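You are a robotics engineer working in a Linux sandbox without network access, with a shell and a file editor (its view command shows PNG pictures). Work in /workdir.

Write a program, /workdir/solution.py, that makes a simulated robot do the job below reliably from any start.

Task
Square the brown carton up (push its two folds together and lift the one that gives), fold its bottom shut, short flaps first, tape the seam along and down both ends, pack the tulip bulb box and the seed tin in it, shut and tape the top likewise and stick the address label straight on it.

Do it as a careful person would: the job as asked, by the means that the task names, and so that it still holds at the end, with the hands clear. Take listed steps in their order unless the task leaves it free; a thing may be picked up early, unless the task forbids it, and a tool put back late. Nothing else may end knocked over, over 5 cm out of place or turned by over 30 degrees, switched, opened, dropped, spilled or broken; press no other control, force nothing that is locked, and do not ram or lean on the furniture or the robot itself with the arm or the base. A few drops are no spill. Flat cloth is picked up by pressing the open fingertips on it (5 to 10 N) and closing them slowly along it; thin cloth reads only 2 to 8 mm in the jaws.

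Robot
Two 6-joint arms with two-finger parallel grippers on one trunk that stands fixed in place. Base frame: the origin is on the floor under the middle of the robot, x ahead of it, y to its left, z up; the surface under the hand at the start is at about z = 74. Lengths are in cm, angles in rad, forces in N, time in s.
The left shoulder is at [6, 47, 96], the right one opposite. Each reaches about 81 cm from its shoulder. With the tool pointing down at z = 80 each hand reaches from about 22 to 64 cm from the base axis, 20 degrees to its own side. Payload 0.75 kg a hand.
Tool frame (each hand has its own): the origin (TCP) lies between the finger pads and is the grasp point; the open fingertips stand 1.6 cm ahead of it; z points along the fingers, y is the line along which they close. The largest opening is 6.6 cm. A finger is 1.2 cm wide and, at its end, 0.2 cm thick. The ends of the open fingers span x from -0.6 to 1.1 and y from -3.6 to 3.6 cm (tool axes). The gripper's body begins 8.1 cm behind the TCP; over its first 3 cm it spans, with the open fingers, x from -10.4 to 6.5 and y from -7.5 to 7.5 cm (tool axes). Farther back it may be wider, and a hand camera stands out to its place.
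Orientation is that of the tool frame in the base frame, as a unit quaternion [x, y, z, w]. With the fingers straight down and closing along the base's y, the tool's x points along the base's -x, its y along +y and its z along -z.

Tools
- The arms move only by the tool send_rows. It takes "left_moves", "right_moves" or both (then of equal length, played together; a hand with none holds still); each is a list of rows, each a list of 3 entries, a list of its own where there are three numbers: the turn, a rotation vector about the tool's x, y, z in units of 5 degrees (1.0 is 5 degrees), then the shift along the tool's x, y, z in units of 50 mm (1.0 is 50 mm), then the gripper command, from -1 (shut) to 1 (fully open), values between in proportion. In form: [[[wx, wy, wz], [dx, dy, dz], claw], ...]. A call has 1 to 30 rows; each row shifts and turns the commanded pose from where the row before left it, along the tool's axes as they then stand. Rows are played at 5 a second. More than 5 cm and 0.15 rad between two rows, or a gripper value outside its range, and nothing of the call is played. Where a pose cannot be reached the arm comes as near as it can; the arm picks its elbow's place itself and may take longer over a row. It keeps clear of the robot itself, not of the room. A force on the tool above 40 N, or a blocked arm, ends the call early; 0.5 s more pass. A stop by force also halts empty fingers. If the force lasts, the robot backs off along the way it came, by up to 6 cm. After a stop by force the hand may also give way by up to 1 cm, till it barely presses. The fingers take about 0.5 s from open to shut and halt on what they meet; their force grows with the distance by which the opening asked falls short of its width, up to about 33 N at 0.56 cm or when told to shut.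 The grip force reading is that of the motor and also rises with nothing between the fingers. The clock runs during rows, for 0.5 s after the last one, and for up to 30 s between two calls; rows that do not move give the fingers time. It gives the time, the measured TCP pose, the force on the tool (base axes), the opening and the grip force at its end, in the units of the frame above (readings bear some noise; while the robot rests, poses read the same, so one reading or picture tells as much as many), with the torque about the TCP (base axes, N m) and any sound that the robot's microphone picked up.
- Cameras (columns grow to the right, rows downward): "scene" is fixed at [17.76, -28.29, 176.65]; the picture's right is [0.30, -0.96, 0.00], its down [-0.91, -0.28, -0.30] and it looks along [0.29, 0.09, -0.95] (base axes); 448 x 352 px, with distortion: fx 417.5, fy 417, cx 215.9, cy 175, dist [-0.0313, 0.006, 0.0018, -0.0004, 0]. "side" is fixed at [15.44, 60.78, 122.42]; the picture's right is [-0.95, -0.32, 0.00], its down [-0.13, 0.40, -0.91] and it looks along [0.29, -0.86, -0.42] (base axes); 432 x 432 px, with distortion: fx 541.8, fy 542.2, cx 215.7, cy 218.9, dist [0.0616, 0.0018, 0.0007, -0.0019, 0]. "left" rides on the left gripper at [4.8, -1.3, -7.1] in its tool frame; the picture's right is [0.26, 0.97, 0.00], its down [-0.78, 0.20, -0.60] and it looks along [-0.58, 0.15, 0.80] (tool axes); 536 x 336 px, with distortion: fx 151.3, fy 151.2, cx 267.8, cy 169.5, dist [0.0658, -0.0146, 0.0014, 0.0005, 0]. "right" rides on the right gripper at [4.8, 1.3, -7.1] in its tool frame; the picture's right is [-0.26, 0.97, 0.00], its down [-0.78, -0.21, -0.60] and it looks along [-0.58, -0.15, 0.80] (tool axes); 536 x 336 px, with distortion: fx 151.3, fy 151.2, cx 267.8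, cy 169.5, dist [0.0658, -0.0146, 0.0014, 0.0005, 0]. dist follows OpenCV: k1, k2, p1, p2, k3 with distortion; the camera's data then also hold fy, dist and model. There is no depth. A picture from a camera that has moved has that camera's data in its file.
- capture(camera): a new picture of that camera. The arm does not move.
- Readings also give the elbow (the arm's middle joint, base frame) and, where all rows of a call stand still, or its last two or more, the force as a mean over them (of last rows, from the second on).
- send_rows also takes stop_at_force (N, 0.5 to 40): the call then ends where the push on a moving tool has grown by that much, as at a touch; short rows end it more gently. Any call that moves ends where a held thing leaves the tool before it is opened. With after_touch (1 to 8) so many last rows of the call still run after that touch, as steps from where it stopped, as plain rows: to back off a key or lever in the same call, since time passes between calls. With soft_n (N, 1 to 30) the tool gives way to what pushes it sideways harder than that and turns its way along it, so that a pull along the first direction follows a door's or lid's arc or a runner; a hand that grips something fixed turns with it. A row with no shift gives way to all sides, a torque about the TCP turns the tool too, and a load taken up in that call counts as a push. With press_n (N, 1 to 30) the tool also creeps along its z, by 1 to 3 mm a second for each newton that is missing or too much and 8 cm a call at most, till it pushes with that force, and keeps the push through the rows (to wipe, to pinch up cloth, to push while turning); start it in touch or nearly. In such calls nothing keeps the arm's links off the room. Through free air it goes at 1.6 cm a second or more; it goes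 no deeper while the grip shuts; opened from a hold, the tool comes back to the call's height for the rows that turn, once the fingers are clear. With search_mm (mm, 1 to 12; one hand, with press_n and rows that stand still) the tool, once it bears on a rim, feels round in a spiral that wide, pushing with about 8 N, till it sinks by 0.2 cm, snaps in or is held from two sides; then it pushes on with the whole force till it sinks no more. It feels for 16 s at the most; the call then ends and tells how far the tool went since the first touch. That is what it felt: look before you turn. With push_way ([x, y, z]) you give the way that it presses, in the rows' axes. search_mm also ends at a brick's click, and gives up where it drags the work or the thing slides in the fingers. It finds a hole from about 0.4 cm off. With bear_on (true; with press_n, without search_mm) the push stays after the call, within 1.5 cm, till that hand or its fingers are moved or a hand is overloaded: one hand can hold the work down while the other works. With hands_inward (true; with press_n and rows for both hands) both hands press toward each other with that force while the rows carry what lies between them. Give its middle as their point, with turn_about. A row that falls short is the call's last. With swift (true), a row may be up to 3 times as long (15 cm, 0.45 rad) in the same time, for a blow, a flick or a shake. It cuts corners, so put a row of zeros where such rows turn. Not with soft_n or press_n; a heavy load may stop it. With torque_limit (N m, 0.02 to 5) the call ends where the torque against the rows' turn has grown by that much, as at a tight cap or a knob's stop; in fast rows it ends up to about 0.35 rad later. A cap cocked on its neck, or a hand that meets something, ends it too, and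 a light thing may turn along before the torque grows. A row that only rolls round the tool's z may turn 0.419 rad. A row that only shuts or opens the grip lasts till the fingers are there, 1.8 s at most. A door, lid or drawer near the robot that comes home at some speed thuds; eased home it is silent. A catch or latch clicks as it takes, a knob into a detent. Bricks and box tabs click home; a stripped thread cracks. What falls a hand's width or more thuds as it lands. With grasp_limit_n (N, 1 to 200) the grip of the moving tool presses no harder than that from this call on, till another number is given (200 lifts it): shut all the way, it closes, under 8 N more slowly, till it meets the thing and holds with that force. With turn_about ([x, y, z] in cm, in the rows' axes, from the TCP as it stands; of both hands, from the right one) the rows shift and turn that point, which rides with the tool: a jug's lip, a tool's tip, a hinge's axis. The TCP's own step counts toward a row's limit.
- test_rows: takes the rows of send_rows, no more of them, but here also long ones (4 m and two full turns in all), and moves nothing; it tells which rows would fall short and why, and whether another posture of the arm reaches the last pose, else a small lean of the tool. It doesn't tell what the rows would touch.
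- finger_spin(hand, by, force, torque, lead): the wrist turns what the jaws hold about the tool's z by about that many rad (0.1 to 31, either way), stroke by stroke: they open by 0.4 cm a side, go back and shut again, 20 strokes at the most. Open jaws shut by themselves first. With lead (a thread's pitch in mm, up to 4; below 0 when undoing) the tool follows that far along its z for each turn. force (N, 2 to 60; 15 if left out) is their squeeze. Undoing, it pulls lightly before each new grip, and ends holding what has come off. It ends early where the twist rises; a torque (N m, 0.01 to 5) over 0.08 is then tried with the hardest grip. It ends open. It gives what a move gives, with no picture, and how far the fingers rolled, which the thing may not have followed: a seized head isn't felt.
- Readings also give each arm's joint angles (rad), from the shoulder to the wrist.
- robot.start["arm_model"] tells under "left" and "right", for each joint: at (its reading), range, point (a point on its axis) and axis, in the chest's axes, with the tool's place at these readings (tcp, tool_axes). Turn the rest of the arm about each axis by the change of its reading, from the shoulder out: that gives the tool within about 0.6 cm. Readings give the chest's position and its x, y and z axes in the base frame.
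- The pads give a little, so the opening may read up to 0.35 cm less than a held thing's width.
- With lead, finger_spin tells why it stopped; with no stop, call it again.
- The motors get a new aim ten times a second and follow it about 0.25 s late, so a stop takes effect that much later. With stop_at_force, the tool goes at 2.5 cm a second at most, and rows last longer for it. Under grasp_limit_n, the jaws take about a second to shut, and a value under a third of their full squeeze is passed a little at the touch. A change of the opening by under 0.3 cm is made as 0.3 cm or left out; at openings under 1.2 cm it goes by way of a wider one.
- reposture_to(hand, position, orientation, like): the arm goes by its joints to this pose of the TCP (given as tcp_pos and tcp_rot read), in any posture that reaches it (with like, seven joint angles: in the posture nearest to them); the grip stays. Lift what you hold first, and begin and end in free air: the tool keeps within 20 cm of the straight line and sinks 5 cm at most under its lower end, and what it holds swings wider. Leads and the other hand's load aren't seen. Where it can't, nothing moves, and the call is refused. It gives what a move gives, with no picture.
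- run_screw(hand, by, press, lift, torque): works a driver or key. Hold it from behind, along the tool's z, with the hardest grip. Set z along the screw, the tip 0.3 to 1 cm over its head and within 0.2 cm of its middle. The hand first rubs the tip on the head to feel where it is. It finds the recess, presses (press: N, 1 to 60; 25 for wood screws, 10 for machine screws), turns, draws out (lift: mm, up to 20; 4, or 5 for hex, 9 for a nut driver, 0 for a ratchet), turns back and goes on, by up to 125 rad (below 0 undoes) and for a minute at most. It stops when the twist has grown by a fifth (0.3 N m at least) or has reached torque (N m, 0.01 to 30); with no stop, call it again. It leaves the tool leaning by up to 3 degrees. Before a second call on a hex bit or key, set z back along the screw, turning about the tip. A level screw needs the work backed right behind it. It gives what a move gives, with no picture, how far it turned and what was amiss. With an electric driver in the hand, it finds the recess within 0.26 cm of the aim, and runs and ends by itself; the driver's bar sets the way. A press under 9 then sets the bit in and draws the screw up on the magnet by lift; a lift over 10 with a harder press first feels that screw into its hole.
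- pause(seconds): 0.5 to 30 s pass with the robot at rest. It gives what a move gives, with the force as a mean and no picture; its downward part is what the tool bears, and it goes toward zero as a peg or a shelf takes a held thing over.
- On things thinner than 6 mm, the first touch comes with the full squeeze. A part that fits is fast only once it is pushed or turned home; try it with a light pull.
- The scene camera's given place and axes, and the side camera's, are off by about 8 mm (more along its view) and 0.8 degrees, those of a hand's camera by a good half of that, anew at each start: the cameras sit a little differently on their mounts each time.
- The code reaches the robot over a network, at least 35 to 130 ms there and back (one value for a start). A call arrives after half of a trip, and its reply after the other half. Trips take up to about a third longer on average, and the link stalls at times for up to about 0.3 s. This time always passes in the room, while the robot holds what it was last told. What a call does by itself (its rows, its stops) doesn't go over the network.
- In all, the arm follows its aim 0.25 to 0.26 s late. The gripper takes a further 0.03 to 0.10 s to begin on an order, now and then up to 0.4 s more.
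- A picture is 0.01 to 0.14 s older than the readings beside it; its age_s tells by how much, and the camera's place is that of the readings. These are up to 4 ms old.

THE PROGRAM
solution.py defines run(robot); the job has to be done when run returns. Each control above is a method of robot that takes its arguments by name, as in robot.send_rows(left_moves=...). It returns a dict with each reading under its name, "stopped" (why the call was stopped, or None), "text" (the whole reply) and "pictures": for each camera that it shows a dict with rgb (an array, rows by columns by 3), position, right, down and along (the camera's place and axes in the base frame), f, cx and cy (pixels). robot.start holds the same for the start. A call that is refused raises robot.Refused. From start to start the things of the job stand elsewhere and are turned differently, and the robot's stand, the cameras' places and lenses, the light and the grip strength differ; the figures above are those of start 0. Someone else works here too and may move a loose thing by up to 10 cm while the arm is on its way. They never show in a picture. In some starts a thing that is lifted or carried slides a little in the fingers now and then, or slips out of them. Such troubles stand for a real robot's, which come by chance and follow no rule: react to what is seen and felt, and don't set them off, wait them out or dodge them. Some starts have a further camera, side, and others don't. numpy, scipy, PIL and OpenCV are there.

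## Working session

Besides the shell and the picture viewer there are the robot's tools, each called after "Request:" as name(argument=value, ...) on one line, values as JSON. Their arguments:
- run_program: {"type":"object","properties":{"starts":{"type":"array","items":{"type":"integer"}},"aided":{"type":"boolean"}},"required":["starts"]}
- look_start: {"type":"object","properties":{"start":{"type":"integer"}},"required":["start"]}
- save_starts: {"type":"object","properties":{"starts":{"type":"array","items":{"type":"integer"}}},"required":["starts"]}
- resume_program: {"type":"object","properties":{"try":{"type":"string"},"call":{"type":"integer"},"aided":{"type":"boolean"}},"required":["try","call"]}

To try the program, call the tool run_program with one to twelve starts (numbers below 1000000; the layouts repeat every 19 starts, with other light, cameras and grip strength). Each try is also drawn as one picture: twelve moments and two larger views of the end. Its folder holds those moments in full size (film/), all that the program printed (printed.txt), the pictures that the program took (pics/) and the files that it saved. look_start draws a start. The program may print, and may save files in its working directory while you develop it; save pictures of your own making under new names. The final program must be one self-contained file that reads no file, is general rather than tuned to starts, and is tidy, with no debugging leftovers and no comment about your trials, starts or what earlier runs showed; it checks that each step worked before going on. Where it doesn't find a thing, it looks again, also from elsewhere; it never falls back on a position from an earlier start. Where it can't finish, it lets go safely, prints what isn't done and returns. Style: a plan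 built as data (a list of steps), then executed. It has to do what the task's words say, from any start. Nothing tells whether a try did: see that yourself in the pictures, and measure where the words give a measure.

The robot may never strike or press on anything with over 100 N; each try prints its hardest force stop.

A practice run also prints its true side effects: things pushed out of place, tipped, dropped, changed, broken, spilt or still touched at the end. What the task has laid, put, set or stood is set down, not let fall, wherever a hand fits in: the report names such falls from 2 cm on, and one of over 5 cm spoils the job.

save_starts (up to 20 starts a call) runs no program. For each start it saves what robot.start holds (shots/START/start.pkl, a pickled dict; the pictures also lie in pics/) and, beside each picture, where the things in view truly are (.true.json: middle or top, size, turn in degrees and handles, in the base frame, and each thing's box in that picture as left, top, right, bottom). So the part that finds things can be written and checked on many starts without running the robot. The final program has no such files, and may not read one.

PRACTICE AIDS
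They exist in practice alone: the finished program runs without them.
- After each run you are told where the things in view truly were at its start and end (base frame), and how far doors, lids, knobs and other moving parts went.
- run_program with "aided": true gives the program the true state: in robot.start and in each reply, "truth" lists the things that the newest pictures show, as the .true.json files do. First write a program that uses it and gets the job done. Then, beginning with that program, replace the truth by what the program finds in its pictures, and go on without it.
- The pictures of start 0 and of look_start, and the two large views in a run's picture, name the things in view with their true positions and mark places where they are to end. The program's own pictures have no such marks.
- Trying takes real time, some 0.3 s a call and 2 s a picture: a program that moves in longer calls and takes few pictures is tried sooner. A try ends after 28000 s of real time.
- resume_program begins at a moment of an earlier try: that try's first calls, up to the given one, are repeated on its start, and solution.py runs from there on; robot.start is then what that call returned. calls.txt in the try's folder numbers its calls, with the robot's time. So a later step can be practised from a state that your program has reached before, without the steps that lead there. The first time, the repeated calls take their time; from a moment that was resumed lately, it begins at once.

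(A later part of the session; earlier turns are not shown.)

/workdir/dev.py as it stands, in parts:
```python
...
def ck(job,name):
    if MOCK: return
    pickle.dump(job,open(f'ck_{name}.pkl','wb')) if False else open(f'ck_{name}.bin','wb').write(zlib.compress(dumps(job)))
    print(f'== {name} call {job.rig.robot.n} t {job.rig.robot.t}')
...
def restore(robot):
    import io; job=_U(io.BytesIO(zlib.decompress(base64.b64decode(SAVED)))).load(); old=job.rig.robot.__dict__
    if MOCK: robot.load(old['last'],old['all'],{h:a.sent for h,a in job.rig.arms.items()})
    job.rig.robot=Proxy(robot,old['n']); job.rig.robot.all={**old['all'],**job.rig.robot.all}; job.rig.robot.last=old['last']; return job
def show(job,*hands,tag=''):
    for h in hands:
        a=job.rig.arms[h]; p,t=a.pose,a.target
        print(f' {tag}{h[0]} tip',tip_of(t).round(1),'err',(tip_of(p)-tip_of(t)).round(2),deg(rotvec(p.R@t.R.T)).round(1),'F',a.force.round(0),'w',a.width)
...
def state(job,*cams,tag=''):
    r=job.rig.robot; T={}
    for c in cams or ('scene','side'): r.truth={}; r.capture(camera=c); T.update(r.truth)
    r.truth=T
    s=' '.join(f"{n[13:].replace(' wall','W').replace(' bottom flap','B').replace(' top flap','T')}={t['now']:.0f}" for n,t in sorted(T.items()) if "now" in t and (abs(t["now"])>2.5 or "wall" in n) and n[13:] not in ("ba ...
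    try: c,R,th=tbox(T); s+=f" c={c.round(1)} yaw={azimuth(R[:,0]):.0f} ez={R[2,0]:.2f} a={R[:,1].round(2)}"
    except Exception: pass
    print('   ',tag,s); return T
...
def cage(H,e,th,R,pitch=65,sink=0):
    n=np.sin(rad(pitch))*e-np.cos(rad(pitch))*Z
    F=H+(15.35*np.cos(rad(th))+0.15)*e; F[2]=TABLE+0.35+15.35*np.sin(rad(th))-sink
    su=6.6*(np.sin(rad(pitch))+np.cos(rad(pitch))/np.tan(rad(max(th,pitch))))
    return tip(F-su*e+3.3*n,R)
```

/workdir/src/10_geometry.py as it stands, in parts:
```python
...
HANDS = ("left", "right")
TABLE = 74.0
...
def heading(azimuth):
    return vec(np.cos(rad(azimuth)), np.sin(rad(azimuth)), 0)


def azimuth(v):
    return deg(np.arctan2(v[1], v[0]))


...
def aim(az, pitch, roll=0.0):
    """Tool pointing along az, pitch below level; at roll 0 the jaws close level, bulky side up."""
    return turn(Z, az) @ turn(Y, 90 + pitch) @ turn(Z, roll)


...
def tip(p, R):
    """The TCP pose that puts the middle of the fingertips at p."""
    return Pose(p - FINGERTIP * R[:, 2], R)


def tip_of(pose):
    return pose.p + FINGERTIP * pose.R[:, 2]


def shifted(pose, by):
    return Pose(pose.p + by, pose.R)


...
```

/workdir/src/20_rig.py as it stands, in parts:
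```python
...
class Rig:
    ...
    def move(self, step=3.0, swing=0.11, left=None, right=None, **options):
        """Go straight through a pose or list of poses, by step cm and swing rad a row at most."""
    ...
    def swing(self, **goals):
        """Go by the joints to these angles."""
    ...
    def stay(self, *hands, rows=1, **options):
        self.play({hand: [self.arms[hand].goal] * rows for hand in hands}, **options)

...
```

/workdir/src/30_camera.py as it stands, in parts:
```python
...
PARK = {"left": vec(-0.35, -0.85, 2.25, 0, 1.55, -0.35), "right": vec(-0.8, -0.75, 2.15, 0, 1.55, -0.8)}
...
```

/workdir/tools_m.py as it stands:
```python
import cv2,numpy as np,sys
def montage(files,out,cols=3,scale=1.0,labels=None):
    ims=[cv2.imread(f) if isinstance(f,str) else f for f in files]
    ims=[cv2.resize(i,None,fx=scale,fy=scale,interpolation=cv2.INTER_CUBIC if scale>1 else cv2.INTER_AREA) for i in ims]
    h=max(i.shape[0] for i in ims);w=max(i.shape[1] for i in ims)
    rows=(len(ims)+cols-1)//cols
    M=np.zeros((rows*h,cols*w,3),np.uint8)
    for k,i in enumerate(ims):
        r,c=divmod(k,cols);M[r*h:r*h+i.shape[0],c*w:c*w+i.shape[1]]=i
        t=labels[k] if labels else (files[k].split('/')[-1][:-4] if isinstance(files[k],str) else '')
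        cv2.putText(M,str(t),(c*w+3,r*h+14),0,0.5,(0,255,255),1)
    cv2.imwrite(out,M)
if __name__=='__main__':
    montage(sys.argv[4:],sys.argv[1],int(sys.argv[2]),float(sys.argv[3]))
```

```bash
cd /workdir && cat src/10_geometry.py src/20_rig.py
```

```text
"""Pack a carton with two soft arms: square it, shut and tape it, fill it, label it.

Lengths are in cm, forces in N; angles are in degrees wherever a pose is written down.
"""
from collections import namedtuple

import cv2
import numpy as np
from scipy import ndimage
from scipy.optimize import least_squares
from scipy.spatial.transform import Rotation

# ---------------------------------------------------------------- geometry

X, Y, Z = np.eye(3)
rad, deg, norm = np.radians, np.degrees, np.linalg.norm
HANDS = ("left", "right")
TABLE = 74.0
FINGERTIP = 1.6  # how far the fingertips stand ahead of the TCP

Pose = namedtuple("Pose", "p R")


class Trouble(Exception):
    """A step did not work."""


class Stopped(Trouble):
    """The robot ended a move early."""


def vec(*values):
    return np.array(values, float)


def unit(v):
    return np.asarray(v, float) / norm(v)


def skew(v):
    return np.cross(np.eye(3), v)


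def rot(rotvec):
    return cv2.Rodrigues(np.asarray(rotvec, float))[0]


def rotvec(R):
    return Rotation.from_matrix(R).as_rotvec()


def turn(axis, degrees):
    return rot(rad(degrees) * axis)


def heading(azimuth):
    return vec(np.cos(rad(azimuth)), np.sin(rad(azimuth)), 0)


def azimuth(v):
    return deg(np.arctan2(v[1], v[0]))


def wrap(angle, period=360.0):
    return (angle + period / 2) % period - period / 2


def aim(az, pitch, roll=0.0):
    """Tool pointing along az, pitch below level; at roll 0 the jaws close level, bulky side up."""
    return turn(Z, az) @ turn(Y, 90 + pitch) @ turn(Z, roll)


def frame(z, x):
    z = unit(z)
    x = unit(x - z * (x @ z))
    return np.column_stack([x, np.cross(z, x), z])


def tip(p, R):
    """The TCP pose that puts the middle of the fingertips at p."""
    return Pose(p - FINGERTIP * R[:, 2], R)


def tip_of(pose):
    return pose.p + FINGERTIP * pose.R[:, 2]


def shifted(pose, by):
    return Pose(pose.p + by, pose.R)


def between(a, b, s):
    return Pose(a.p + s * (b.p - a.p), a.R @ rot(s * rotvec(a.R.T @ b.R)))


def gap(a, b):
    """Distance (cm) and angle (rad) between two poses."""
    return norm(b.p - a.p), norm(rotvec(a.R.T @ b.R))


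# ---------------------------------------------------------------- kinematics

SHOULDER = {"left": vec(6, 47, 96), "right": vec(6, -47, 96)}
JOINT_SIGN = {"left": vec(-1, 1, 1, -1, 1, -1), "right": np.ones(6)}
JOINT_LOW = vec(-3.054, -1.815, 0.35, -3.054, -1.832, -3.054)
JOINT_HIGH = vec(3.054, 1.221, 3.106, 3.054, 2.199, 3.054)
UPPER_ARM, FOREARM, HAND = vec(5.955, 0, 30), 30.0, 20.0
STIFFNESS = vec(43, 265, 227, 10.4, 37.1, 10.4)  # N m / rad
FRICTION = rad(vec(0.1, 0.75, 0.55, 0.2, 0.25, 0.2))  # how far a joint rests short of its aim
SAG = rad(vec(0, 0.9, 0.5, 0, 0, 0))


def chain(hand, q):
    """The tool's pose and each joint's point and axis."""
    p, R, joints = SHOULDER[hand], np.eye(3), []
    links = (0 * X, UPPER_ARM, FOREARM * X, 0 * X, 0 * X, HAND * X)
    for axis, angle, link in zip((Z, Y, Y, X, Y, X), q - vec(0, 0, np.pi / 2, 0, 0, 0), links):
        joints.append((p, R @ axis))
        R = R @ rot(angle * axis)
        p = p + R @ link
    return Pose(p, R @ turn(Y, 90)), joints


def forward(hand, q):
    return chain(hand, q)[0]


def jacobian(hand, q):
    pose, joints = chain(hand, q)
    return np.column_stack([np.r_[skew(axis) @ (pose.p - p), axis] for p, axis in joints])


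def postures(hand, pose):
    """Both sets of joint angles that give this pose; none if it is out of reach."""
    w = pose.p - HAND * pose.R[:, 2] - SHOULDER[hand]
    upper, bend, d = norm(UPPER_ARM), np.arctan2(UPPER_ARM[0], UPPER_ARM[2]), norm(w)
    if not 8 < d < upper + FOREARM:
        return []
    q0 = np.arctan2(w[1], w[0])
    q1 = np.arctan2(norm(w[:2]), w[2]) - np.arccos((upper**2 + d**2 - FOREARM**2) / (2 * upper * d)) - bend
    q2 = np.pi + bend - np.arccos((upper**2 + FOREARM**2 - d**2) / (2 * upper * FOREARM))
    M = (rot(q0 * Z) @ rot((q1 + q2 - np.pi / 2) * Y)).T @ pose.R @ turn(Y, -90)
    q3, q4, q5 = np.arctan2(M[1, 0], -M[2, 0]), np.arccos(np.clip(M[0, 0], -1, 1)), np.arctan2(M[0, 1], M[0, 2])
    flip = wrap(vec(q3, q5) + np.pi, 2 * np.pi)
    return [vec(q0, q1, q2, q3, q4, q5), vec(q0, q1, q2, flip[0], -q4, flip[1])]


def inverse(hand, pose, near):
    """The joint angles for this pose that follow on from near, or None."""
    found = [near + wrap(q - near, 2 * np.pi) for q in postures(hand, pose)]
    return min(found, key=lambda q: np.abs(q - near).sum(), default=None)


def room(q):
    """How far (rad) the nearest joint limit is."""
    return -9.0 if q is None else min((q - JOINT_LOW).min(), (JOINT_HIGH - q).min())


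# ---------------------------------------------------------------- moving the arms

class Arm:
    """One arm: what calibration found out about it, and what it was last told."""

    def __init__(self, hand, reading):
        self.hand = hand
        self.offset = np.zeros(6)  # true joint angles less their readings
        self.base = np.zeros(3)  # shift of the whole arm
        self.mount = np.zeros(6)  # shift and turn of its camera, in the camera's axes
        self.grip = 1.0
        self.push = np.zeros(3)  # force that the tool is to exert, a load's weight included
        self.adrift = True  # in a posture that straight moves may not get out of
        self.restart(reading)

    def restart(self, reading):
        """Take up from where the arm has come to rest."""
        self.read(reading)
        self.goal, self.sent = self.q.copy(), forward(self.hand, self.q)
        self.drag, self.trim = np.zeros(6), np.zeros(6)

    def read(self, reading):
        self.q = np.delete(reading[self.hand + "_joint angles"], 2) * JOINT_SIGN[self.hand]
        self.force = vec(*reading[self.hand + "_ft_force"])
        self.width = reading[self.hand + "_gripper_width"]

    def true(self, q):
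        return shifted(forward(self.hand, q + self.offset), self.base)

    @property
    def pose(self):
        return self.true(self.q)

    @property
    def target(self):
        return self.true(self.goal)

    def solve(self, pose, near):
        q = inverse(self.hand, shifted(pose, -self.base), near + self.offset)
        return None if q is None else q - self.offset

    def leeway(self, q, path):
        """The least room to the joint limits along a path begun in posture q."""
        least = room(q)
        for a, b in zip(path, path[1:]):
            count = int(max(vec(*gap(a, b)) / (3, 0.1))) + 1
            for i in range(1, count + 1):
                before, q = q, self.solve(between(a, b, i / count), q)
                if q is None:
                    return -9.0
                least = min(least, room(q), 0.6 - np.abs(q - before).max())
        return least

    def posture(self, path):
        """The leeway and joint angles of the best posture to begin a path in."""
        options = [q - self.offset for q in postures(self.hand, shifted(path[0], -self.base))]
        rated = [(self.leeway(q, path), q) for q in options]
        return max(rated, key=lambda r: min(r[0], 0.15) - 0.01 * np.abs(r[1] - self.goal).sum(), default=(-9.0, None))

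    def order(self, goal):
        """The pose to command so that the joints get to goal, given friction and the push."""
        self.drag = np.clip(self.drag + (goal - self.goal) / FRICTION.clip(rad(0.2)), -1, 1)
        self.goal = goal
        give = jacobian(self.hand, goal)[:3].T @ self.push / 100 / STIFFNESS
        q = goal - SAG + FRICTION * self.drag + self.trim + give
        return forward(self.hand, np.clip(q, JOINT_LOW + 0.005, JOINT_HIGH - 0.005))

    def row(self, pose):
        before, self.sent = self.sent, pose
        spin, shift = rotvec(before.R.T @ pose.R), before.R.T @ (pose.p - before.p)
        return [(spin / rad(5)).tolist(), (shift / 5).tolist(), float(self.grip)]


class Rig:
    """Moves both arms through true poses."""

    def __init__(self, robot):
        self.robot = robot
        self.arms = {hand: Arm(hand, robot.start) for hand in HANDS}
        self.left, self.right = self.arms.values()

    def note(self, reading, hands):
        for arm in self.arms.values():
            arm.read(reading)
        if reading["stopped"]:
            for hand in hands:
                self.arms[hand].restart(reading)
            raise Stopped(reading["stopped"])

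    def play(self, tracks, hold=0, push=None, **options):
        """Play equally long lists of joint angles, changing over to the given pushes on the way."""
        arms = [self.arms[hand] for hand in tracks]
        pushes = [(arm.push, (push or {}).get(arm.hand, arm.push)) for arm in arms]
        rows, count = {hand: [] for hand in tracks}, len(tracks[arms[0].hand])
        for i in range(count):
            for arm, (before, after) in zip(arms, pushes):
                arm.push = before + (after - before) * (i + 1) / count
            legs = [(arm.sent, arm.order(tracks[arm.hand][i])) for arm in arms]
            parts = int(max(max(vec(*gap(*leg)) / (4.9, 0.147)) for leg in legs)) + 1
            for arm, leg in zip(arms, legs):
                rows[arm.hand] += [arm.row(between(*leg, (k + 1) / parts)) for k in range(parts)]
        for arm in arms:
            rows[arm.hand] += [arm.row(arm.sent)] * hold
        for i in range(0, len(rows[arms[0].hand]), 30):
            moves = {hand + "_moves": rows[hand][i:i + 30] for hand in rows}
            self.note(self.robot.send_rows(**moves, **options), rows)

    def move(self, step=3.0, swing=0.11, left=None, right=None, **options):
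        """Go straight through a pose or list of poses, by step cm and swing rad a row at most."""
        paths = {hand: [self.arms[hand].target] + ([path] if isinstance(path, Pose) else list(path))
                 for hand, path in zip(HANDS, (left, right)) if path is not None}
        tracks = {hand: [self.arms[hand].goal] for hand in paths}
        for i in range(min(map(len, paths.values())) - 1):
            count = int(max(max(vec(*gap(*path[i:i + 2])) / (step, swing)) for path in paths.values()) + 0.999)
            for hand, path in paths.items():
                for k in range(max(count, 1)):
                    q = self.arms[hand].solve(between(*path[i:i + 2], (k + 1) / max(count, 1)), tracks[hand][-1])
                    if room(q) < 0:
                        raise Trouble(f"the {hand} hand cannot reach {path[i + 1].p.round()}")
                    tracks[hand].append(q)
        self.play({hand: track[1:] for hand, track in tracks.items()}, **options)

    def swing(self, **goals):
        """Go by the joints to these angles."""
        tracks = {}
        for hand, q in goals.items():
            arm = self.arms[hand]
            arm.trim = np.zeros(6)
            if arm.adrift or q[4] * arm.goal[4] < 0:
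                self.reposture(arm, q)
            else:
                tracks[hand] = (arm.goal, q)
        if tracks:
            count = 1
            for hand, (a, b) in tracks.items():
                way = [forward(hand, q) for q in np.linspace(a, b, 9)]
                need = [8 * max(vec(*gap(*leg)) / (4.4, 0.135)) for leg in zip(way, way[1:])]
                count = max(count, int(max(*need, np.abs(b - a).max() / 0.2)) + 1)
            self.play({hand: np.linspace(a, b, count + 1)[1:] for hand, (a, b) in tracks.items()})

    def reposture(self, arm, q):
        arm.sent = arm.order(q)
        try:
            reading = self.robot.reposture_to(
                hand=arm.hand, position=arm.sent.p.tolist(),
                orientation=Rotation.from_matrix(arm.sent.R).as_quat().tolist(),
                like=np.insert(q * JOINT_SIGN[arm.hand], 2, 0).tolist())
        except self.robot.Refused as refusal:
            arm.restart(self.robot.pause(seconds=0.5))
            raise Trouble(f"the {arm.hand} arm cannot change its posture: {refusal}") from None
        arm.adrift = False
        self.note(reading, [arm.hand])

    def fly(self, **paths):
        """Go by the joints to the first pose of each path, in a posture that can follow the rest."""
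        goals = {}
        for hand, path in paths.items():
            path = [path] if isinstance(path, Pose) else list(path)
            leeway, goals[hand] = self.arms[hand].posture(path)
            if leeway < 0:
                raise Trouble(f"the {hand} hand cannot work at {path[0].p.round()}")
        self.swing(**goals)

    def touch(self, hand, goal, force=5):
        """Feel the way toward goal; tell whether the tool met something."""
        try:
            self.move(step=0.25, stop_at_force=force, **{hand: goal})
        except Stopped:
            return True
        return False

    def stay(self, *hands, rows=1, **options):
        self.play({hand: [self.arms[hand].goal] * rows for hand in hands}, **options)

    def jaws(self, rows=3, limit=None, **grips):
        for hand, grip in grips.items():
            self.arms[hand].grip = grip
        self.stay(*grips, rows=rows, **({} if limit is None else {"grasp_limit_n": limit}))

    def settle(self, *hands, within=0.15, tries=3):
        """In free air, take out what friction has left of the last move."""
        for _ in range(tries):
            off = [hand for hand in hands if gap(self.arms[hand].pose, self.arms[hand].target)[0] > within]
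            if not off:
                return
            for arm in map(self.arms.get, off):
                error = arm.goal - arm.q
                way = np.where(np.abs(error) > rad(0.08), np.sign(error), 0)
                arm.drag = np.where(way != 0, way, arm.drag)
                arm.trim = np.clip(arm.trim + 0.8 * error * np.abs(way), -rad(1.5), rad(1.5))
            self.stay(*off, rows=2)
```

```bash
cd /workdir && cat src/30_camera.py dev.py mk.py e.py sv.py
```

```text
# ---------------------------------------------------------------- pictures and calibration

CELL = 0.25  # cell size of top views
PARK = {"left": vec(-0.35, -0.85, 2.25, 0, 1.55, -0.35), "right": vec(-0.8, -0.75, 2.15, 0, 1.55, -0.8)}
SURVEY = {  # joint angles that show each hand camera the table in many ways
    "left": [(-1.0, 0.35, 1.6, 0.6, 0.7, -1.85), (-0.78, 0.35, 1.4, -0.1, 1.2, -0.85),
             (-1.0, 0.7, 1.05, -0.8, 0.6, -0.7), (-0.9, 0.25, 1.6, -0.05, 1.0, 0.2),
             (-0.45, 0.05, 1.95, -0.85, 1.05, 0.9), (-1.1, 0.45, 1.25, 0.05, 1.3, 1.4),
             (-0.76, 0.3, 1.5, -0.1, 1.15, 2.1), (-0.8, 0.4, 1.35, -0.75, 0.7, 2.6)],
    "right": [(0.15, -0.24, 2.17, 0.0, 1.17, -1.9), (0.8, -0.05, 1.95, -0.1, 1.05, -1.2),
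              (0.5, 0.05, 2.05, 0.85, 0.9, -0.1), (0.65, -0.05, 2.1, -0.45, 0.9, 0.5),
              (-0.05, -0.2, 2.3, 1.25, 1.4, 0.85), (-0.3, -0.2, 2.25, 1.05, 1.0, 1.4),
              (0.9, 0.5, 1.1, -0.2, 1.4, 1.65), (0.7, 0.1, 1.6, 0.0, 1.35, 2.3)]}


class Picture:
    """A picture with its camera's place."""

    def __init__(self, data):
        self.rgb = np.asarray(data["rgb"])
        self.log = np.log(self.rgb.astype(np.float32) + 12)
        self.p = vec(*data["position"])
        self.R = frame(vec(*data["along"]), vec(*data["right"]))
        self.K = np.array([[data["f"], 0, data["cx"]], [0, data.get("fy", data["f"]), data["cy"]], [0, 0, 1]])
        self.dist = vec(*data.get("dist", [0] * 5))

    def nudge(self, by):
        self.p, self.R = self.p + by[:3], rot(by[3:]) @ self.R

    def pixel(self, points):
        local = (np.asarray(points) - self.p) @ self.R
        x, y = np.moveaxis(local[..., :2] / np.maximum(local[..., 2:], 1e-3), -1, 0)
        k1, k2, p1, p2, k3 = self.dist
        r = np.minimum(x * x + y * y, 4.5)
        gain = 1 + r * (k1 + r * (k2 + r * k3))
        bent = [x * gain + 2 * p1 * x * y + p2 * (r + 2 * x * x), y * gain + p1 * (r + 2 * y * y) + 2 * p2 * x * y]
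        return np.stack(bent, -1) * np.diag(self.K)[:2] + self.K[:2, 2]

    def ray(self, pixels):
        pixels = np.asarray(pixels, float)
        flat = cv2.undistortPoints(pixels.reshape(-1, 1, 2), self.K, self.dist).reshape(pixels.shape)
        return np.concatenate([flat, np.ones_like(flat[..., :1])], -1) @ self.R.T

    def ground(self, pixels, z):
        """Where the rays through these pixels meet height z."""
        ray = self.ray(pixels)
        return self.p + ray * (z - self.p[2]) / ray[..., 2:]

    def sample(self, image, points):
        """The image's values at a two-dimensional array of points."""
        where = np.clip(self.pixel(points), -9, 2000).astype(np.float32)
        return cv2.remap(image, where[..., 0], where[..., 1], cv2.INTER_LINEAR)


def floor_grid(z=TABLE):
    x, y = np.meshgrid(np.arange(85, 10, -CELL), np.arange(50, -85, -CELL), indexing="ij")
    return np.stack([x, y, np.full_like(x, z)], -1)


def morph(mask, operation, radius):
    size = 2 * int(radius) + 1
    disk = cv2.getStructuringElement(cv2.MORPH_ELLIPSE, (size, size))
    return cv2.morphologyEx(mask.astype(np.uint8), operation, disk) > 0


def largest(mask):
    labels, count = ndimage.label(mask)
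    return labels == 1 + np.argmax(np.bincount(labels.ravel())[1:]) if count else mask


def blur(image, sigma):
    return cv2.GaussianBlur(image.astype(np.float32), (0, 0), sigma)


def is_green(log):
    return (log[..., 1] - log[..., 0] > 0.13) & (log[..., 1] - log[..., 2] > 0.05)


def is_brown(log):
    warmth = log[..., 0] - log[..., 1]
    return (warmth > 0.08) & (warmth < 0.45) & (log[..., 1] - log[..., 2] > 0.2)


def table_map(scene):
    """Points on the table and the flat carton, and which of them are that."""
    points = floor_grid()
    log = scene.sample(scene.log, points)
    card = morph(largest(morph(is_brown(log), cv2.MORPH_OPEN, 4)), cv2.MORPH_CLOSE, 8)
    wood = largest(morph(is_green(log), cv2.MORPH_CLOSE, 2))
    points[..., 2] += blur(morph(card, cv2.MORPH_DILATE, 1), 2)
    return points, morph(morph(wood | card, cv2.MORPH_CLOSE, 3), cv2.MORPH_ERODE, 4)


def drift(points, camera):
    """How what is seen at points of a level plane drifts as the camera shifts and turns."""
    ray = points - camera
    move = np.concatenate([np.broadcast_to(np.eye(3), (len(ray), 3, 3)), np.cross(np.eye(3), ray[:, None])], 1)
    return move[..., :2] - ray[:, None, :2] * move[..., 2:] / ray[:, None, 2:]


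def mismatch(scene, picture, flat, points, usable, scale):
    """Normal equations, in both cameras' poses, of the difference between their top views."""
    ray = points - picture.p
    near = norm(ray, axis=-1)
    seen = (usable & (picture.sample(flat, points) > 0.9) & (-ray[..., 2] > 0.33 * near)).astype(np.float32)
    if seen.sum() * CELL**2 < 300:
        return None
    crop = ndimage.find_objects(seen.astype(int))[0]
    points, seen, shrink = points[crop], seen[crop], max(1, int(scale / CELL / 1.2))

    def small(image):
        size = (image.shape[1] // shrink, image.shape[0] // shrink)
        return cv2.resize(image.astype(np.float32), size, interpolation=cv2.INTER_AREA)

    weight, cells = small(seen), small(points)
    cell, inside = abs(cells[0, 0, 0] - cells[1, 0, 0]), weight > 0.9

    def features(source):
        log = small(source.sample(source.log, points) * seen[..., None])
        hue, light, wide = (blur(layer, k * scale / cell) / np.maximum(blur(weight, k * scale / cell), 1e-3) for
                            layer, k in ((log[..., 0] - log[..., 1], 1), (log.mean(-1), 1), (log.mean(-1), 3)))
        return np.stack([hue, light - wide], -1)

    ours, theirs = features(picture), features(scene)
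    slope = -np.stack(np.gradient((ours + theirs) / 2, axis=(0, 1)), -1)[inside] / cell
    ours, theirs, cells = ours[inside], theirs[inside], cells[inside].astype(float)
    error = ours - theirs * np.clip((ours.std(0) + 0.01) / (theirs.std(0) + 0.01), 0.7, 1.4)
    error -= np.median(error, 0)
    J = np.einsum("nfk,npk->nfp", slope, np.concatenate([drift(cells, picture.p), -drift(cells, scene.p)], 1))
    noise = np.maximum(1.5 * np.median(np.abs(error), 0), 0.008) + 0.25 * scale * norm(slope, axis=-1)
    trust = np.minimum(1, 30 / small(near[crop])[inside])[:, None] * cell / max(scale, 0.5)
    weighted = (J * (trust**2 / 30 / (noise**2 + 0.25 * error**2))[..., None]).reshape(-1, 12)
    return weighted.T @ J.reshape(-1, 12), weighted.T @ error.ravel(), np.corrcoef(ours[:, 0], theirs[:, 0])[0, 1]


def register(scene, picture, points, usable):
    """Move a hand picture's camera till its top view matches the scene's; give the fit's weights."""
    soft = blur(picture.log, 0.7)
    flat = morph(morph(is_green(soft) | is_brown(soft), cv2.MORPH_CLOSE, 2), cv2.MORPH_ERODE, 1).astype(np.float32)
    given, prior = Pose(picture.p, picture.R), np.diag(vec(1.5, 1.5, 1.5, 0.1, 0.1, 0.1) ** -2)
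    for scale in (2.5, 1.2, 0.6, 0.3):
        for gain in (1.5, 1.5, 1.5, 1, 1):
            found = mismatch(scene, picture, flat, points, usable, scale)
            if found is None:
                return None
            H, slope, likeness = found
            moved = np.r_[picture.p - given.p, rotvec(picture.R @ given.R.T)]
            picture.nudge(gain * np.linalg.solve(H[:6, :6] + prior, slope[:6] - prior @ moved))
    return H if likeness > 0.8 else None


class Eyes:
    """Takes pictures and knows where the cameras truly are."""

    def __init__(self, rig):
        self.rig = rig
        self.scene_error = np.zeros(6)
        self.mounts = {}
        for hand, arm in rig.arms.items():
            picture, tool = Picture(rig.robot.start["pictures"][hand]), forward(hand, arm.q)
            self.mounts[hand] = Pose(tool.R.T @ (picture.p - tool.p), tool.R.T @ picture.R)

    def capture(self, camera):
        return Picture(self.rig.robot.capture(camera=camera)["pictures"][camera])

    def joints(self, hand, picture):
        """The joint readings that go with a hand picture."""
        R = picture.R @ self.mounts[hand].R.T
        return inverse(hand, Pose(picture.p - R @ self.mounts[hand].p, R), self.rig.arms[hand].q)

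    def camera(self, arm, q):
        tool, mount = arm.true(q), self.mounts[arm.hand]
        R = tool.R @ mount.R
        return Pose(tool.p + tool.R @ mount.p + R @ arm.mount[:3], R @ rot(arm.mount[3:]))

    def look(self, camera="scene"):
        picture = self.capture(camera)
        if camera == "scene":
            picture.nudge(self.scene_error)
        else:
            picture.p, picture.R = self.camera(self.rig.arms[camera], self.joints(camera, picture))
        return picture

    def survey(self, hand):
        """Find the hand camera's place, as the scene camera has it, in many postures."""
        scene, shots = self.capture("scene"), []
        for q in SURVEY[hand]:
            self.rig.swing(**{hand: vec(*q)})
            self.rig.stay(hand, rows=2)
            picture = self.capture(hand)
            shots.append((picture, self.joints(hand, picture)))
        self.rig.swing(**{hand: PARK[hand]})
        points, usable = table_map(scene)
        fits = [(picture, q, register(scene, picture, points, usable)) for picture, q in shots]
        return [(hand, q, Pose(picture.p, picture.R), H) for picture, q, H in fits if H is not None]

    def calibrate(self, views):
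        """Fit the joints' offsets and the cameras' errors to surveyed views; give each view's misfit."""
        spread = np.r_[0.5, 0.5, 0.8, rad([0.5] * 3), np.tile(
            np.r_[rad([1.2, 0.4, 0.4, 3, 2, 2]), [0.15] * 3, 0.35, 0.35, 0.6, rad([0.35] * 3)], 2)]
        slack = np.diag(vec(0.1, 0.1, 0.1, 0.002, 0.002, 0.002) ** 2)
        terms = [(np.linalg.solve(H[:6, :6], H[:6, 6:]),
                  np.linalg.cholesky(np.linalg.inv(np.linalg.inv(H[:6, :6]) + slack)).T) for *_, H in views]

        def errors(x):
            self.scene_error, *parts = np.split(x * spread, [6, 12, 15, 21, 27, 30])
            for i, arm in enumerate(self.rig.arms.values()):
                arm.offset, arm.base, arm.mount = parts[3 * i:3 * i + 3]
            found = []
            for (hand, q, seen, _), (coupling, weight) in zip(views, terms):
                model = self.camera(self.rig.arms[hand], q)
                error = np.r_[model.p - seen.p, rotvec(model.R @ seen.R.T)]
                found.append(weight @ (error + coupling @ self.scene_error))
            return np.array(found)

        x, trust = np.zeros(len(spread)), np.ones((len(views), 1))
        for _ in range(4):
            x = least_squares(lambda v: np.r_[(trust * errors(v)).ravel(), v], x, method="lm", xtol=1e-3).x
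            misfit = (errors(x) ** 2).sum(1)
            trust = (1 + misfit[:, None] / 20) ** -0.5
        return misfit
# ---------------- development harness (not part of the final program)
import warnings; warnings.simplefilter("ignore")
import os,pickle,base64,zlib,time,traceback
np.set_printoptions(suppress=True,precision=2,linewidth=200)
MOCK=bool(os.environ.get('MOCK'))
class Proxy:
    def __init__(s,robot,n=0): s.r=robot; s.n=n; s.start=robot.start; s.Refused=robot.Refused; s.truth={}; s.all={}; s.t=0; s.log=[]; s.note(robot.start)
    def note(s,r):
        if isinstance(r.get('truth'),list) and r['truth']: s.truth={t['name']:t for t in r['truth']}; s.all.update(s.truth)
        if 'left_tcp_pos' in r: s.last=r; s.t=r.get('t',0)
    def __getattr__(s,k):
        if k.startswith('__') or k=='r': raise AttributeError(k)
        def f(**kw):
            s.n+=1; r=getattr(s.r,k)(**kw); s.note(r)
            ex=[l for l in r.get('text','').split('\n') if 'sound' in l.lower() or 'heard' in l.lower()]
            if ex: print('  [',s.n,ex,']')
            return r
        return f
    def __getstate__(s): return {'n':s.n,'all':s.all,'last':{k:v for k,v in s.last.items() if k!='pictures'}}
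def ck(job,name):
    if MOCK: return
    pickle.dump(job,open(f'ck_{name}.pkl','wb')) if False else open(f'ck_{name}.bin','wb').write(zlib.compress(dumps(job)))
    print(f'== {name} call {job.rig.robot.n} t {job.rig.robot.t}')
class _P(pickle.Pickler):
    def persistent_id(s,o):
        if isinstance(o,type) and globals().get(o.__name__) is o and o.__module__==__name__: return o.__name__
class _U(pickle.Unpickler):
    def persistent_load(s,n): return globals()[n]
def dumps(o):
    import io; f=io.BytesIO(); _P(f).dump(o); return f.getvalue()
def restore(robot):
    import io; job=_U(io.BytesIO(zlib.decompress(base64.b64decode(SAVED)))).load(); old=job.rig.robot.__dict__
    if MOCK: robot.load(old['last'],old['all'],{h:a.sent for h,a in job.rig.arms.items()})
    job.rig.robot=Proxy(robot,old['n']); job.rig.robot.all={**old['all'],**job.rig.robot.all}; job.rig.robot.last=old['last']; return job
def show(job,*hands,tag=''):
    for h in hands:
        a=job.rig.arms[h]; p,t=a.pose,a.target
        print(f' {tag}{h[0]} tip',tip_of(t).round(1),'err',(tip_of(p)-tip_of(t)).round(2),deg(rotvec(p.R@t.R.T)).round(1),'F',a.force.round(0),'w',a.width)
def tbox(T):
    T={k[13:]:v for k,v in T.items() if k.startswith('brown carton')}
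    ax=lambda **S:unit(sum(s*vec(*T[n.replace('_',' ')]['axis']) for n,s in S.items() if n.replace('_',' ') in T))
    a=ax(left_wall=-1,right_wall=-1,back_wall=-1)
    e=ax(front_bottom_flap=-1,back_bottom_flap=1,front_top_flap=1,back_top_flap=-1)
    u=ax(left_bottom_flap=1,right_bottom_flap=-1,left_top_flap=-1,right_top_flap=1)
    c=np.mean([vec(*T[n]['centre'])+d for n,d in (('left wall',10.68*e),('right wall',-10.68*e),('back wall',-7.68*u),('',7.68*u)) if n in T],0)
    e=unit(e-a*(a@e)); return c,np.column_stack([e,a,np.cross(e,a)]),deg(np.arccos(e@u))
def state(job,*cams,tag=''):
    r=job.rig.robot; T={}
    for c in cams or ('scene','side'): r.truth={}; r.capture(camera=c); T.update(r.truth)
    r.truth=T
    s=' '.join(f"{n[13:].replace(' wall','W').replace(' bottom flap','B').replace(' top flap','T')}={t['now']:.0f}" for n,t in sorted(T.items()) if "now" in t and (abs(t["now"])>2.5 or "wall" in n) and n[13:] not in ("back wall","right wall"))
    try: c,R,th=tbox(T); s+=f" c={c.round(1)} yaw={azimuth(R[:,0]):.0f} ez={R[2,0]:.2f} a={R[:,1].round(2)}"
    except Exception: pass
    print('   ',tag,s); return T
class Job: pass
def boot(robot):
    job=Job(); job.rig=rig=Rig(Proxy(robot)); job.eyes=eyes=Eyes(rig); rig.swing(**PARK); rig.robot.capture(camera='scene')
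    V=eyes.survey('left')+eyes.survey('right')
    if not MOCK: eyes.calibrate(V)
    rig.robot.capture(camera='scene'); ck(job,'cal'); return job
def gun_true(job,cam='right'):
    r=job.rig.robot; r.capture(camera=cam); g=r.all['red tape gun']; P=job.rig.right.pose; v=P.R[:,1]; h=vec(*g['handles'][0])
    if MOCK: return Pose(vec(0,0,1.3),turn(Y,-90+20))
    d=vec(*g['centre'])-h; u=unit(d-v*(v@d)); G=np.column_stack([u,v,np.cross(u,v)]); rel=Pose(P.R.T@(h-P.p),P.R.T@G)
    print('  gun in hand',rel.p.round(2),'beta',deg(np.arctan2(-rel.R[2,2],rel.R[2,0])).round(1),'dv',(v@d).round(2),'tilt',g['tilt']); return rel
def gun_at(roller,t,phi):
    u=-np.cos(rad(phi))*Z+np.sin(rad(phi))*t; v=-np.sin(rad(phi))*Z-np.cos(rad(phi))*t
    return Pose(roller-23.45*u+3.27*v,np.column_stack([u,v,np.cross(u,v)]))
def holding(g,rel): R=g.R@rel.R.T; return Pose(g.p-R@rel.p,R)
def safe(f):
    def run(robot):
        try: f(robot)
        except Exception as e:
            if MOCK: raise
            print('FAIL',repr(e)[:200],[l.lineno for l in traceback.extract_tb(e.__traceback__)][1:3],traceback.extract_tb(e.__traceback__)[1].line[:70])
    return run
def cage(H,e,th,R,pitch=65,sink=0):
    n=np.sin(rad(pitch))*e-np.cos(rad(pitch))*Z
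    F=H+(15.35*np.cos(rad(th))+0.15)*e; F[2]=TABLE+0.35+15.35*np.sin(rad(th))-sink
    su=6.6*(np.sin(rad(pitch))+np.cos(rad(pitch))/np.tan(rad(max(th,pitch))))
    return tip(F-su*e+3.3*n,R)
# mk.py EXP [RUN CKNAME] : build solution.py from src/*.py + dev.py + EXP; dry-run it
import sys,glob,base64,subprocess,os
s=''.join(open(f).read() for f in sorted(glob.glob('src/[0-8]*.py')))+open('dev.py').read(); a=sys.argv[2:]
if len(a)==2:
    d=glob.glob(f'runs/{int(a[0]):03d}_*' if a[0].isdigit() else f'runs/{a[0]}')[0]
    s+=f"SAVED={base64.b64encode(open(f'{d}/ck_{a[1]}.bin','rb').read())!r}\n"
    print(os.path.basename(d),[l for l in open(d+'/printed.txt') if l.startswith(f'== {a[1]} ')][-1:])
open('solution.py','w').write(s+open(sys.argv[1]).read())
subprocess.run(['python3','mock2.py',a[0] if len(a)==1 else '0'])
@safe
def run(robot):
    job=restore(robot); rig=job.rig; r=rig.robot; T=r.all
    P=rig.left.target; yaw=azimuth(P.R[:,2]); e=heading(yaw); L=tip_of(P)+0.3*e; zl=L[2]-TABLE; L[2]=TABLE; H=L+21.38*e; RR=aim(yaw+180,65,90); RV=aim(yaw+180,88,90)
    l=lambda d,z,p=66:tip(L+d*e+z*Z,aim(yaw,p,-90))
    dist=lambda:print('d',norm(tip_of(rig.left.pose)-tip_of(rig.right.pose)).round(2))
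    arc=lambda x,d=0:tip(H+(15.35*np.cos(rad(x))+0.45+d)*e+(15.35*np.sin(rad(x))-1.0)*Z,RV); dist()
    for th0,th1,P in ((15,35,4),(40,80,1.5)):
        A=np.arange(th0,th1+1,5)
        rig.move(left=[l(-0.3,zl,np.interp(x,(35,75),(66,46))) for x in A],right=[arc(x) for x in A],step=1,push={'left':0.8*P*e-8*Z,'right':-P*e}); show(job,*HANDS); state(job,'scene'); dist()
    rig.move(right=[arc(x) for x in (70,60,50,40)]+[arc(30,2)],step=1.5,push={'right':0*e}); state(job,'scene')
    rig.right.grip=1
    rig.move(right=[shifted(arc(30,3),8*Z),shifted(cage(H,e,24,RR),2.2*e-9*RR[:,2])]); state(job,'scene'); ck(job,'half')
    rig.move(right=[shifted(cage(H,e,24,RR),2.2*e),cage(H,e,26,RR)],step=1.5); show(job,'right'); state(job,'scene')
    for th0,th1,P in ((30,55,2),(60,80,1.5)):
        A=np.arange(th0,th1+1,5)
        rig.move(left=[l(-0.3,zl,46) for x in A],right=[cage(H,e,x,RR) for x in A],step=1,push={'left':0.8*P*e-6*Z,'right':-P*e}); show(job,*HANDS); state(job,'scene')
    s=8
    rig.move(left=l(-0.3,zl+.6,46),push={'left':0.5*e})
    rig.move(left=l(-0.3+s,zl+.6,46),right=cage(H+s*e,e,80,RR),step=1); H=H+s*e; show(job,*HANDS); state(job,'scene')
    rig.stay('right',rows=2,push={'right':-2*e-6*Z})
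    rig.move(left=[l(4,2,46),l(-2,20,46)],push={'left':0*e}); state(job,'scene')
    for A in (np.arange(85,111,5),np.arange(115,136,5)):
        rig.move(right=[cage(H,e,x,RR) for x in A],step=1,hold=2); show(job,'right'); state(job,'scene')
    rig.move(right=[cage(H,e,x,RR) for x in np.arange(130,89,-5)],step=1,push={'right':0*e}); state(job,'scene')
    P=rig.right.target; rig.move(right=shifted(P,-8*P.R[:,2])); state(job,'scene'); rig.swing(**PARK); state(job,'scene'); ck(job,'tube')
# sv.py RUN cols scale [filter regex] [first:last] -> v/a.png
import sys,glob,re
from tools_m import *
r=glob.glob(f'runs/{int(sys.argv[1]):03d}_*')[0]
F=[f for f in sorted(glob.glob(r+'/pics/*.png')) if '/000_' not in f and re.search(sys.argv[4] if len(sys.argv)>4 else '',f.split('/')[-1])]
if len(sys.argv)>5: F=eval('F['+sys.argv[5]+']')
print(len(F)); montage(F,'v/a.png',int(sys.argv[2]),float(sys.argv[3]))
```

```bash
cd /workdir && cat runs/035_start4/printed.txt | head -50; ls runs/035_start4 runs/035_start4/film runs/035_start4/pics; cat mock2.py; python3 sv.py 35 4 0.8 scene
```

```text
d 36.62
 l tip [38.3  1.7 74.1] err [ 0.12 -0.17  0.43] [ 0.2 -0.3 -0.5] F [-4. 12.  0.] w 0.0
 r tip [ 35.3 -32.8  81.8] err [0.56 0.62 0.78] [ 2.4 -1.2 -1.5] F [-0. -6. -1.] w 0.0
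     leftW=36 c=[ 36.8 -15.   78.9] yaw=-95 ez=-0.02 a=[ 1.   -0.09  0.  ]
d 34.84
 l tip [38.3  1.7 74.1] err [-0.16 -0.29  0.3 ] [ 0.9 -2.  -1.7] F [1. 1. 0.] w 0.0
 r tip [ 36.2 -23.   88.1] err [0.3  0.38 0.64] [ 1.  -0.7 -0.2] F [-3. -5.  0.] w 0.0
     leftW=82 c=[ 36.9 -10.   82. ] yaw=-95 ez=-0.02 a=[ 1.   -0.09  0.  ]
d 28.07
     leftW=27 c=[ 36.5 -15.6  77.8] yaw=-95 ez=0.00 a=[ 1.   -0.08  0.  ]
     leftW=27 c=[ 36.5 -15.6  77.8] yaw=-95 ez=0.00 a=[ 1.   -0.08  0.  ]
== half call 81 t 124.6
 r tip [ 35.6 -29.5  79.7] err [0.64 0.05 0.57] [ 0.5 -0.9 -0.5] F [-3. -2.  1.] w 6.58
     leftW=26 c=[ 36.6 -15.6  77.7] yaw=-95 ez=0.00 a=[ 1.   -0.08  0.  ]
 l tip [38.3  1.7 74.1] err [-0.37 -0.58  0.46] [-0.  -1.3 -1.2] F [0. 1. 0.] w 0.0
 r tip [ 36.  -24.5  85.5] err [0.25 0.52 0.86] [ 1.4 -1.  -0.4] F [ 0. -1. -3.] w 6.6
     leftW=56 c=[ 36.6 -13.2  81.2] yaw=-95 ez=0.02 a=[ 1.   -0.08  0.01]
 l tip [38.3  1.7 74.1] err [0.14 0.11 0.28] [ 0.3 -1.4 -0.9] F [ 1.  4. -2.] w 0.0
 r tip [ 36.5 -19.2  88.1] err [ 0.52 -0.09  0.83] [ 0.9 -1.  -0.8] F [-4. -6.  3.] w 6.6
     leftW=74 c=[ 37.2 -10.1  82.5] yaw=-95 ez=0.06 a=[ 1.   -0.08  0.01]
 l tip [37.6 -6.2 74.7] err [1.46 0.33 0.58] [-0.7 -0.6  1.6] F [-6. 12. -3.] w 0.0
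 r tip [ 35.8 -27.2  88.1] err [0.67 0.16 1.34] [ 1.6 -1.6 -1.5] F [ 2. -6.  5.] w 6.6
     leftW=76 c=[ 37.3 -17.9  83.2] yaw=-96 ez=0.03 a=[ 0.99 -0.11  0.06]
FAIL Stopped('stopped in row 9 (left hand): the arm was blocked (hand on something outside); the commanded pose is now the measured one') [676, 279] rig.move(left=[l(4,2,46),l(-2,20,46)],push={'left':0*e}); state(job,'s
runs/035_start4:
calls.txt
ck_half.bin
film
film.png
pics
printed.txt
solution.py

runs/035_start4/film:
00_111s.png
01_115s.png
02_120s.png
03_120s.png
04_123s.png
05_125s.png
06_127s.png
07_130s.png
08_133s.png
09_133s.png
10_136s.png
11_139s.png

runs/035_start4/pics:
097_scene.json
097_scene.png
099_scene.json
099_scene.png
101_scene.json
101_scene.png
103_scene.json
103_scene.png
105_scene.json
105_scene.png
107_scene.json
107_scene.png
109_scene.json
109_scene.png
112_scene.json
112_scene.png
import sys,pickle,json,numpy as np,runpy,os,io,contextlib,traceback
os.environ['MOCK']='1'
ns=runpy.run_path('solution.py'); globals().update({k:ns[k] for k in 'Pose rot rad deg inverse room JOINT_SIGN HANDS Rotation forward vec norm'.split()})
class M:
    class Refused(Exception): pass
    def __init__(s,a):
        s.start=pickle.load(open(f'shots/{a}/start.pkl','rb')); s.start['truth']=json.load(open(f'shots/{a}/pics/000_scene.true.json'))['things']
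        s.load(s.start,{t['name']:t for t in s.start['truth']}); s.n=0; s.m=9; s.rows=0
    def load(s,last,truth,sent=None):
        s.l=dict(last); s.l.pop('pictures',0); s.l.pop('truth',0); s.l.update(stopped=None,text=''); s.truth=list(truth.values()); s.start['truth']=s.truth
        s.q={h:np.delete(s.l[h+'_joint angles'],2)*JOINT_SIGN[h] for h in HANDS}; s.p=sent or {h:forward(h,s.q[h]) for h in HANDS}
    def send_rows(s,**k):
        for h in HANDS:
            for w,d,g in k.get(h+'_moves',[]):
                assert norm(d)<=1.0001 and norm(w)*rad(5)<=0.1501 and abs(g)<=1,(w,d,g)
                p,R=s.p[h]; s.p[h]=Pose(p+R@np.array(d)*5,R@rot(np.array(w)*rad(5))); s.q[h]=inverse(h,s.p[h],s.q[h]); s.m=min(s.m,room(s.q[h])); s.rows+=1
                s.l[h+'_gripper_width']=3.3*(g+1)
            s.l[h+'_joint angles']=list(np.insert(s.q[h]*JOINT_SIGN[h],2,0))
        s.n+=1; return dict(s.l)
    def reposture_to(s,hand,position,orientation,like):
        s.p[hand]=Pose(np.array(position),Rotation.from_quat(orientation).as_matrix()); s.q[hand]=np.delete(like,2)*JOINT_SIGN[hand]; return s.send_rows()
    def capture(s,camera): return {'pictures':s.start['pictures'],'truth':s.truth}
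    def pause(s,seconds): return dict(s.l)
m=M(sys.argv[1]); o=io.StringIO()
try:
    with contextlib.redirect_stdout(o): ns['run'](m)
    print('mock ok, calls',m.n,'rows',m.rows,'min room',round(m.m,3))
except Exception as e:
    print(o.getvalue()[-300:]); print(''.join(traceback.format_exception(e)[2:])[-700:])
if os.environ.get('V'): print(o.getvalue())
8
```

View /workdir/v/a.png

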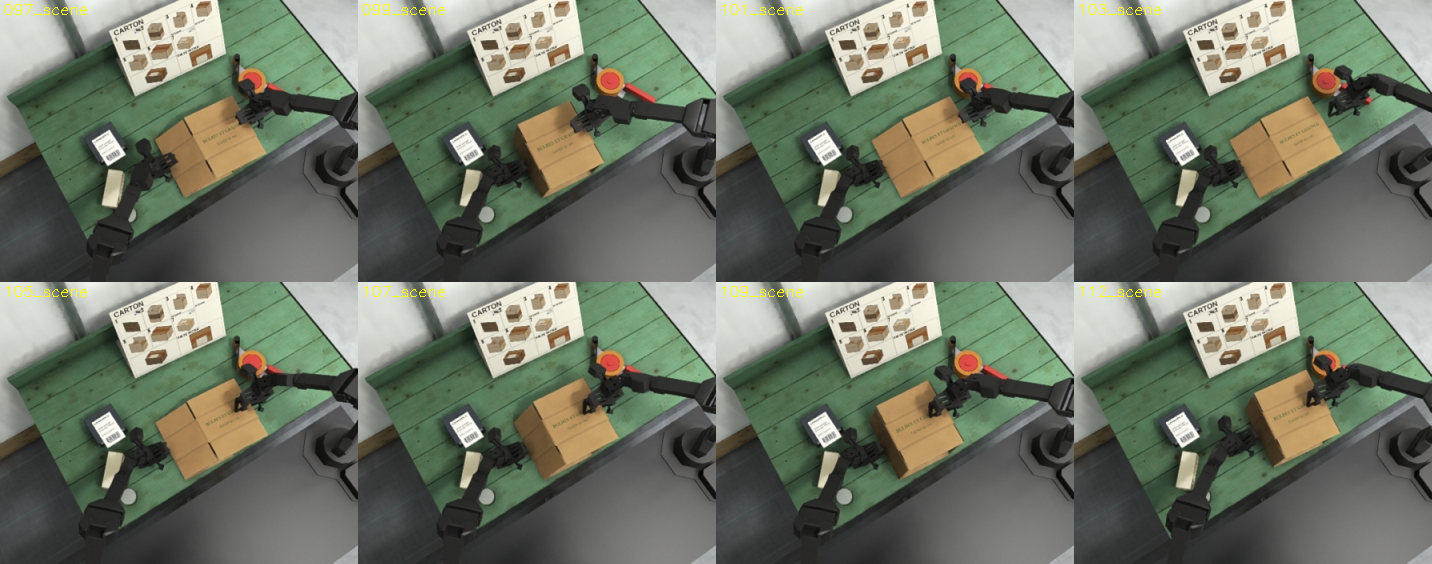

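```bash
cd /workdir && tail -8 runs/035_start4/calls.txt | cut -c1-250; python3 -c "
from tools_m import *
import glob
montage(sorted(glob.glob('runs/035_start4/film/*.png'))[-3:],'v/a.png',3,1.0)"; python3 -c "
from PIL import Image
print(Image.open('/workdir/runs/035_start4/film.png').size, Image.open('/workdir/v/a.png').size)"
```

```text
85 130.0 s capture
86 132.6 s send_rows
87 132.6 s capture
88 133.4 s send_rows
89 135.6 s send_rows
90 135.7 s capture
91 136.7 s send_rows
92 138.8 s send_rows
(1280, 1000) (1920, 400)
```

View /workdir/v/a.png

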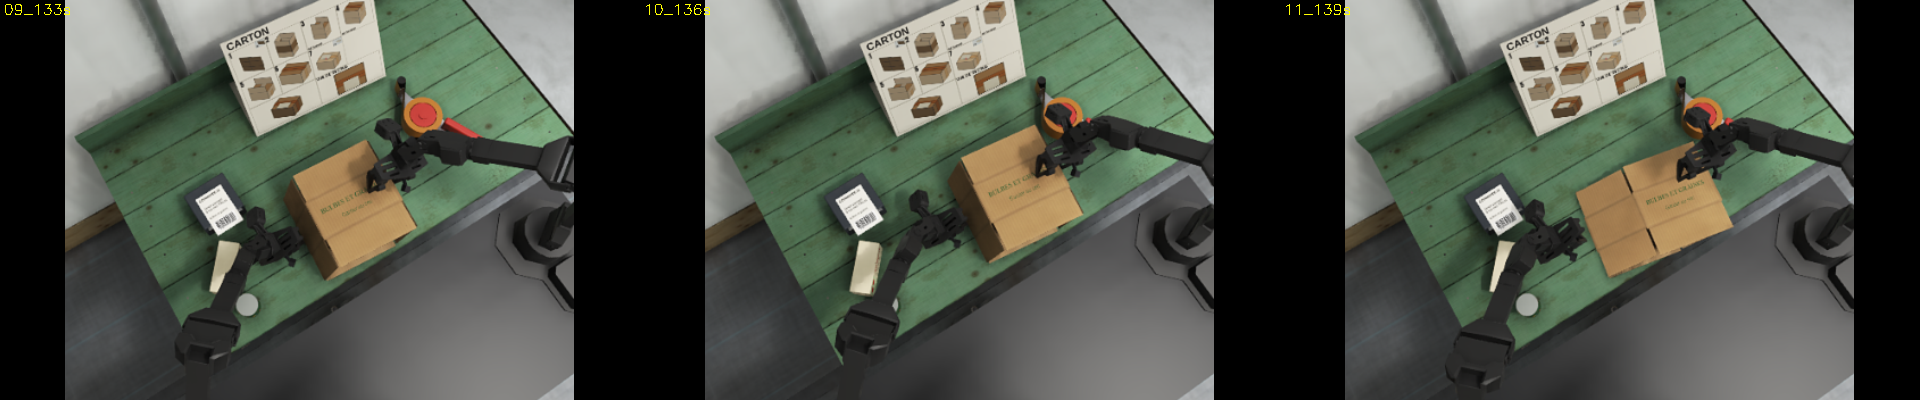

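```bash
cd /workdir
cat > e.py <<'E'
@safe
def run(robot):
    job=restore(robot); rig=job.rig; r=rig.robot; T=r.all
    P=rig.left.target; yaw=azimuth(P.R[:,2]); e=heading(yaw); L=tip_of(P)+0.3*e; zl=L[2]-TABLE; L[2]=TABLE; H=L+21.38*e; RR=aim(yaw+180,65,90)
    l=lambda d,z,p=66:tip(L+d*e+z*Z,aim(yaw,p,-90))
    rig.move(right=[shifted(cage(H,e,24,RR),2.2*e),cage(H,e,26,RR)],step=1.5)
    for th0,th1,P in ((30,55,2),(60,90,1.5)):
        A=np.arange(th0,th1+1,5)
        rig.move(left=[l(-0.3,zl,46) for x in A],right=[cage(H,e,x,RR,sink=0.8) for x in A],step=1,push={'left':0.8*P*e-6*Z,'right':-P*e}); show(job,*HANDS); state(job,'scene')
    s=8
    rig.move(left=l(-0.3,zl+.3,46),push={'left':1.5*e})
    rig.move(left=l(-0.3+s,zl+.3,46),right=cage(H+s*e,e,92,RR,sink=0.8),step=1); H=H+s*e; show(job,*HANDS); state(job,'scene')
    rig.stay('right',rows=2,push={'right':-2*e-6*Z}); show(job,'right')
    rig.move(left=[l(4,2,46),l(-2,10,46),l(-8,20,46)],push={'left':0*e},step=2); state(job,'scene')
    for A in (np.arange(95,111,5),np.arange(115,136,5)):
        rig.move(right=[cage(H,e,x,RR,sink=0.8) for x in A],step=1,hold=2); show(job,'right'); state(job,'scene')
    rig.move(right=[cage(H,e,x,RR,sink=0.5) for x in np.arange(130,99,-5)],step=1,push={'right':0*e}); state(job,'scene')
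    P=rig.right.target; rig.move(right=shifted(P,-8*P.R[:,2])); state(job,'scene'); rig.swing(**PARK); state(job); ck(job,'tube')
E
python3 mk.py e.py 35 half
```

```text
mock ok, calls 12 rows 153 min room 0.302
035_start4 ['== half call 81 t 124.6\n']
```

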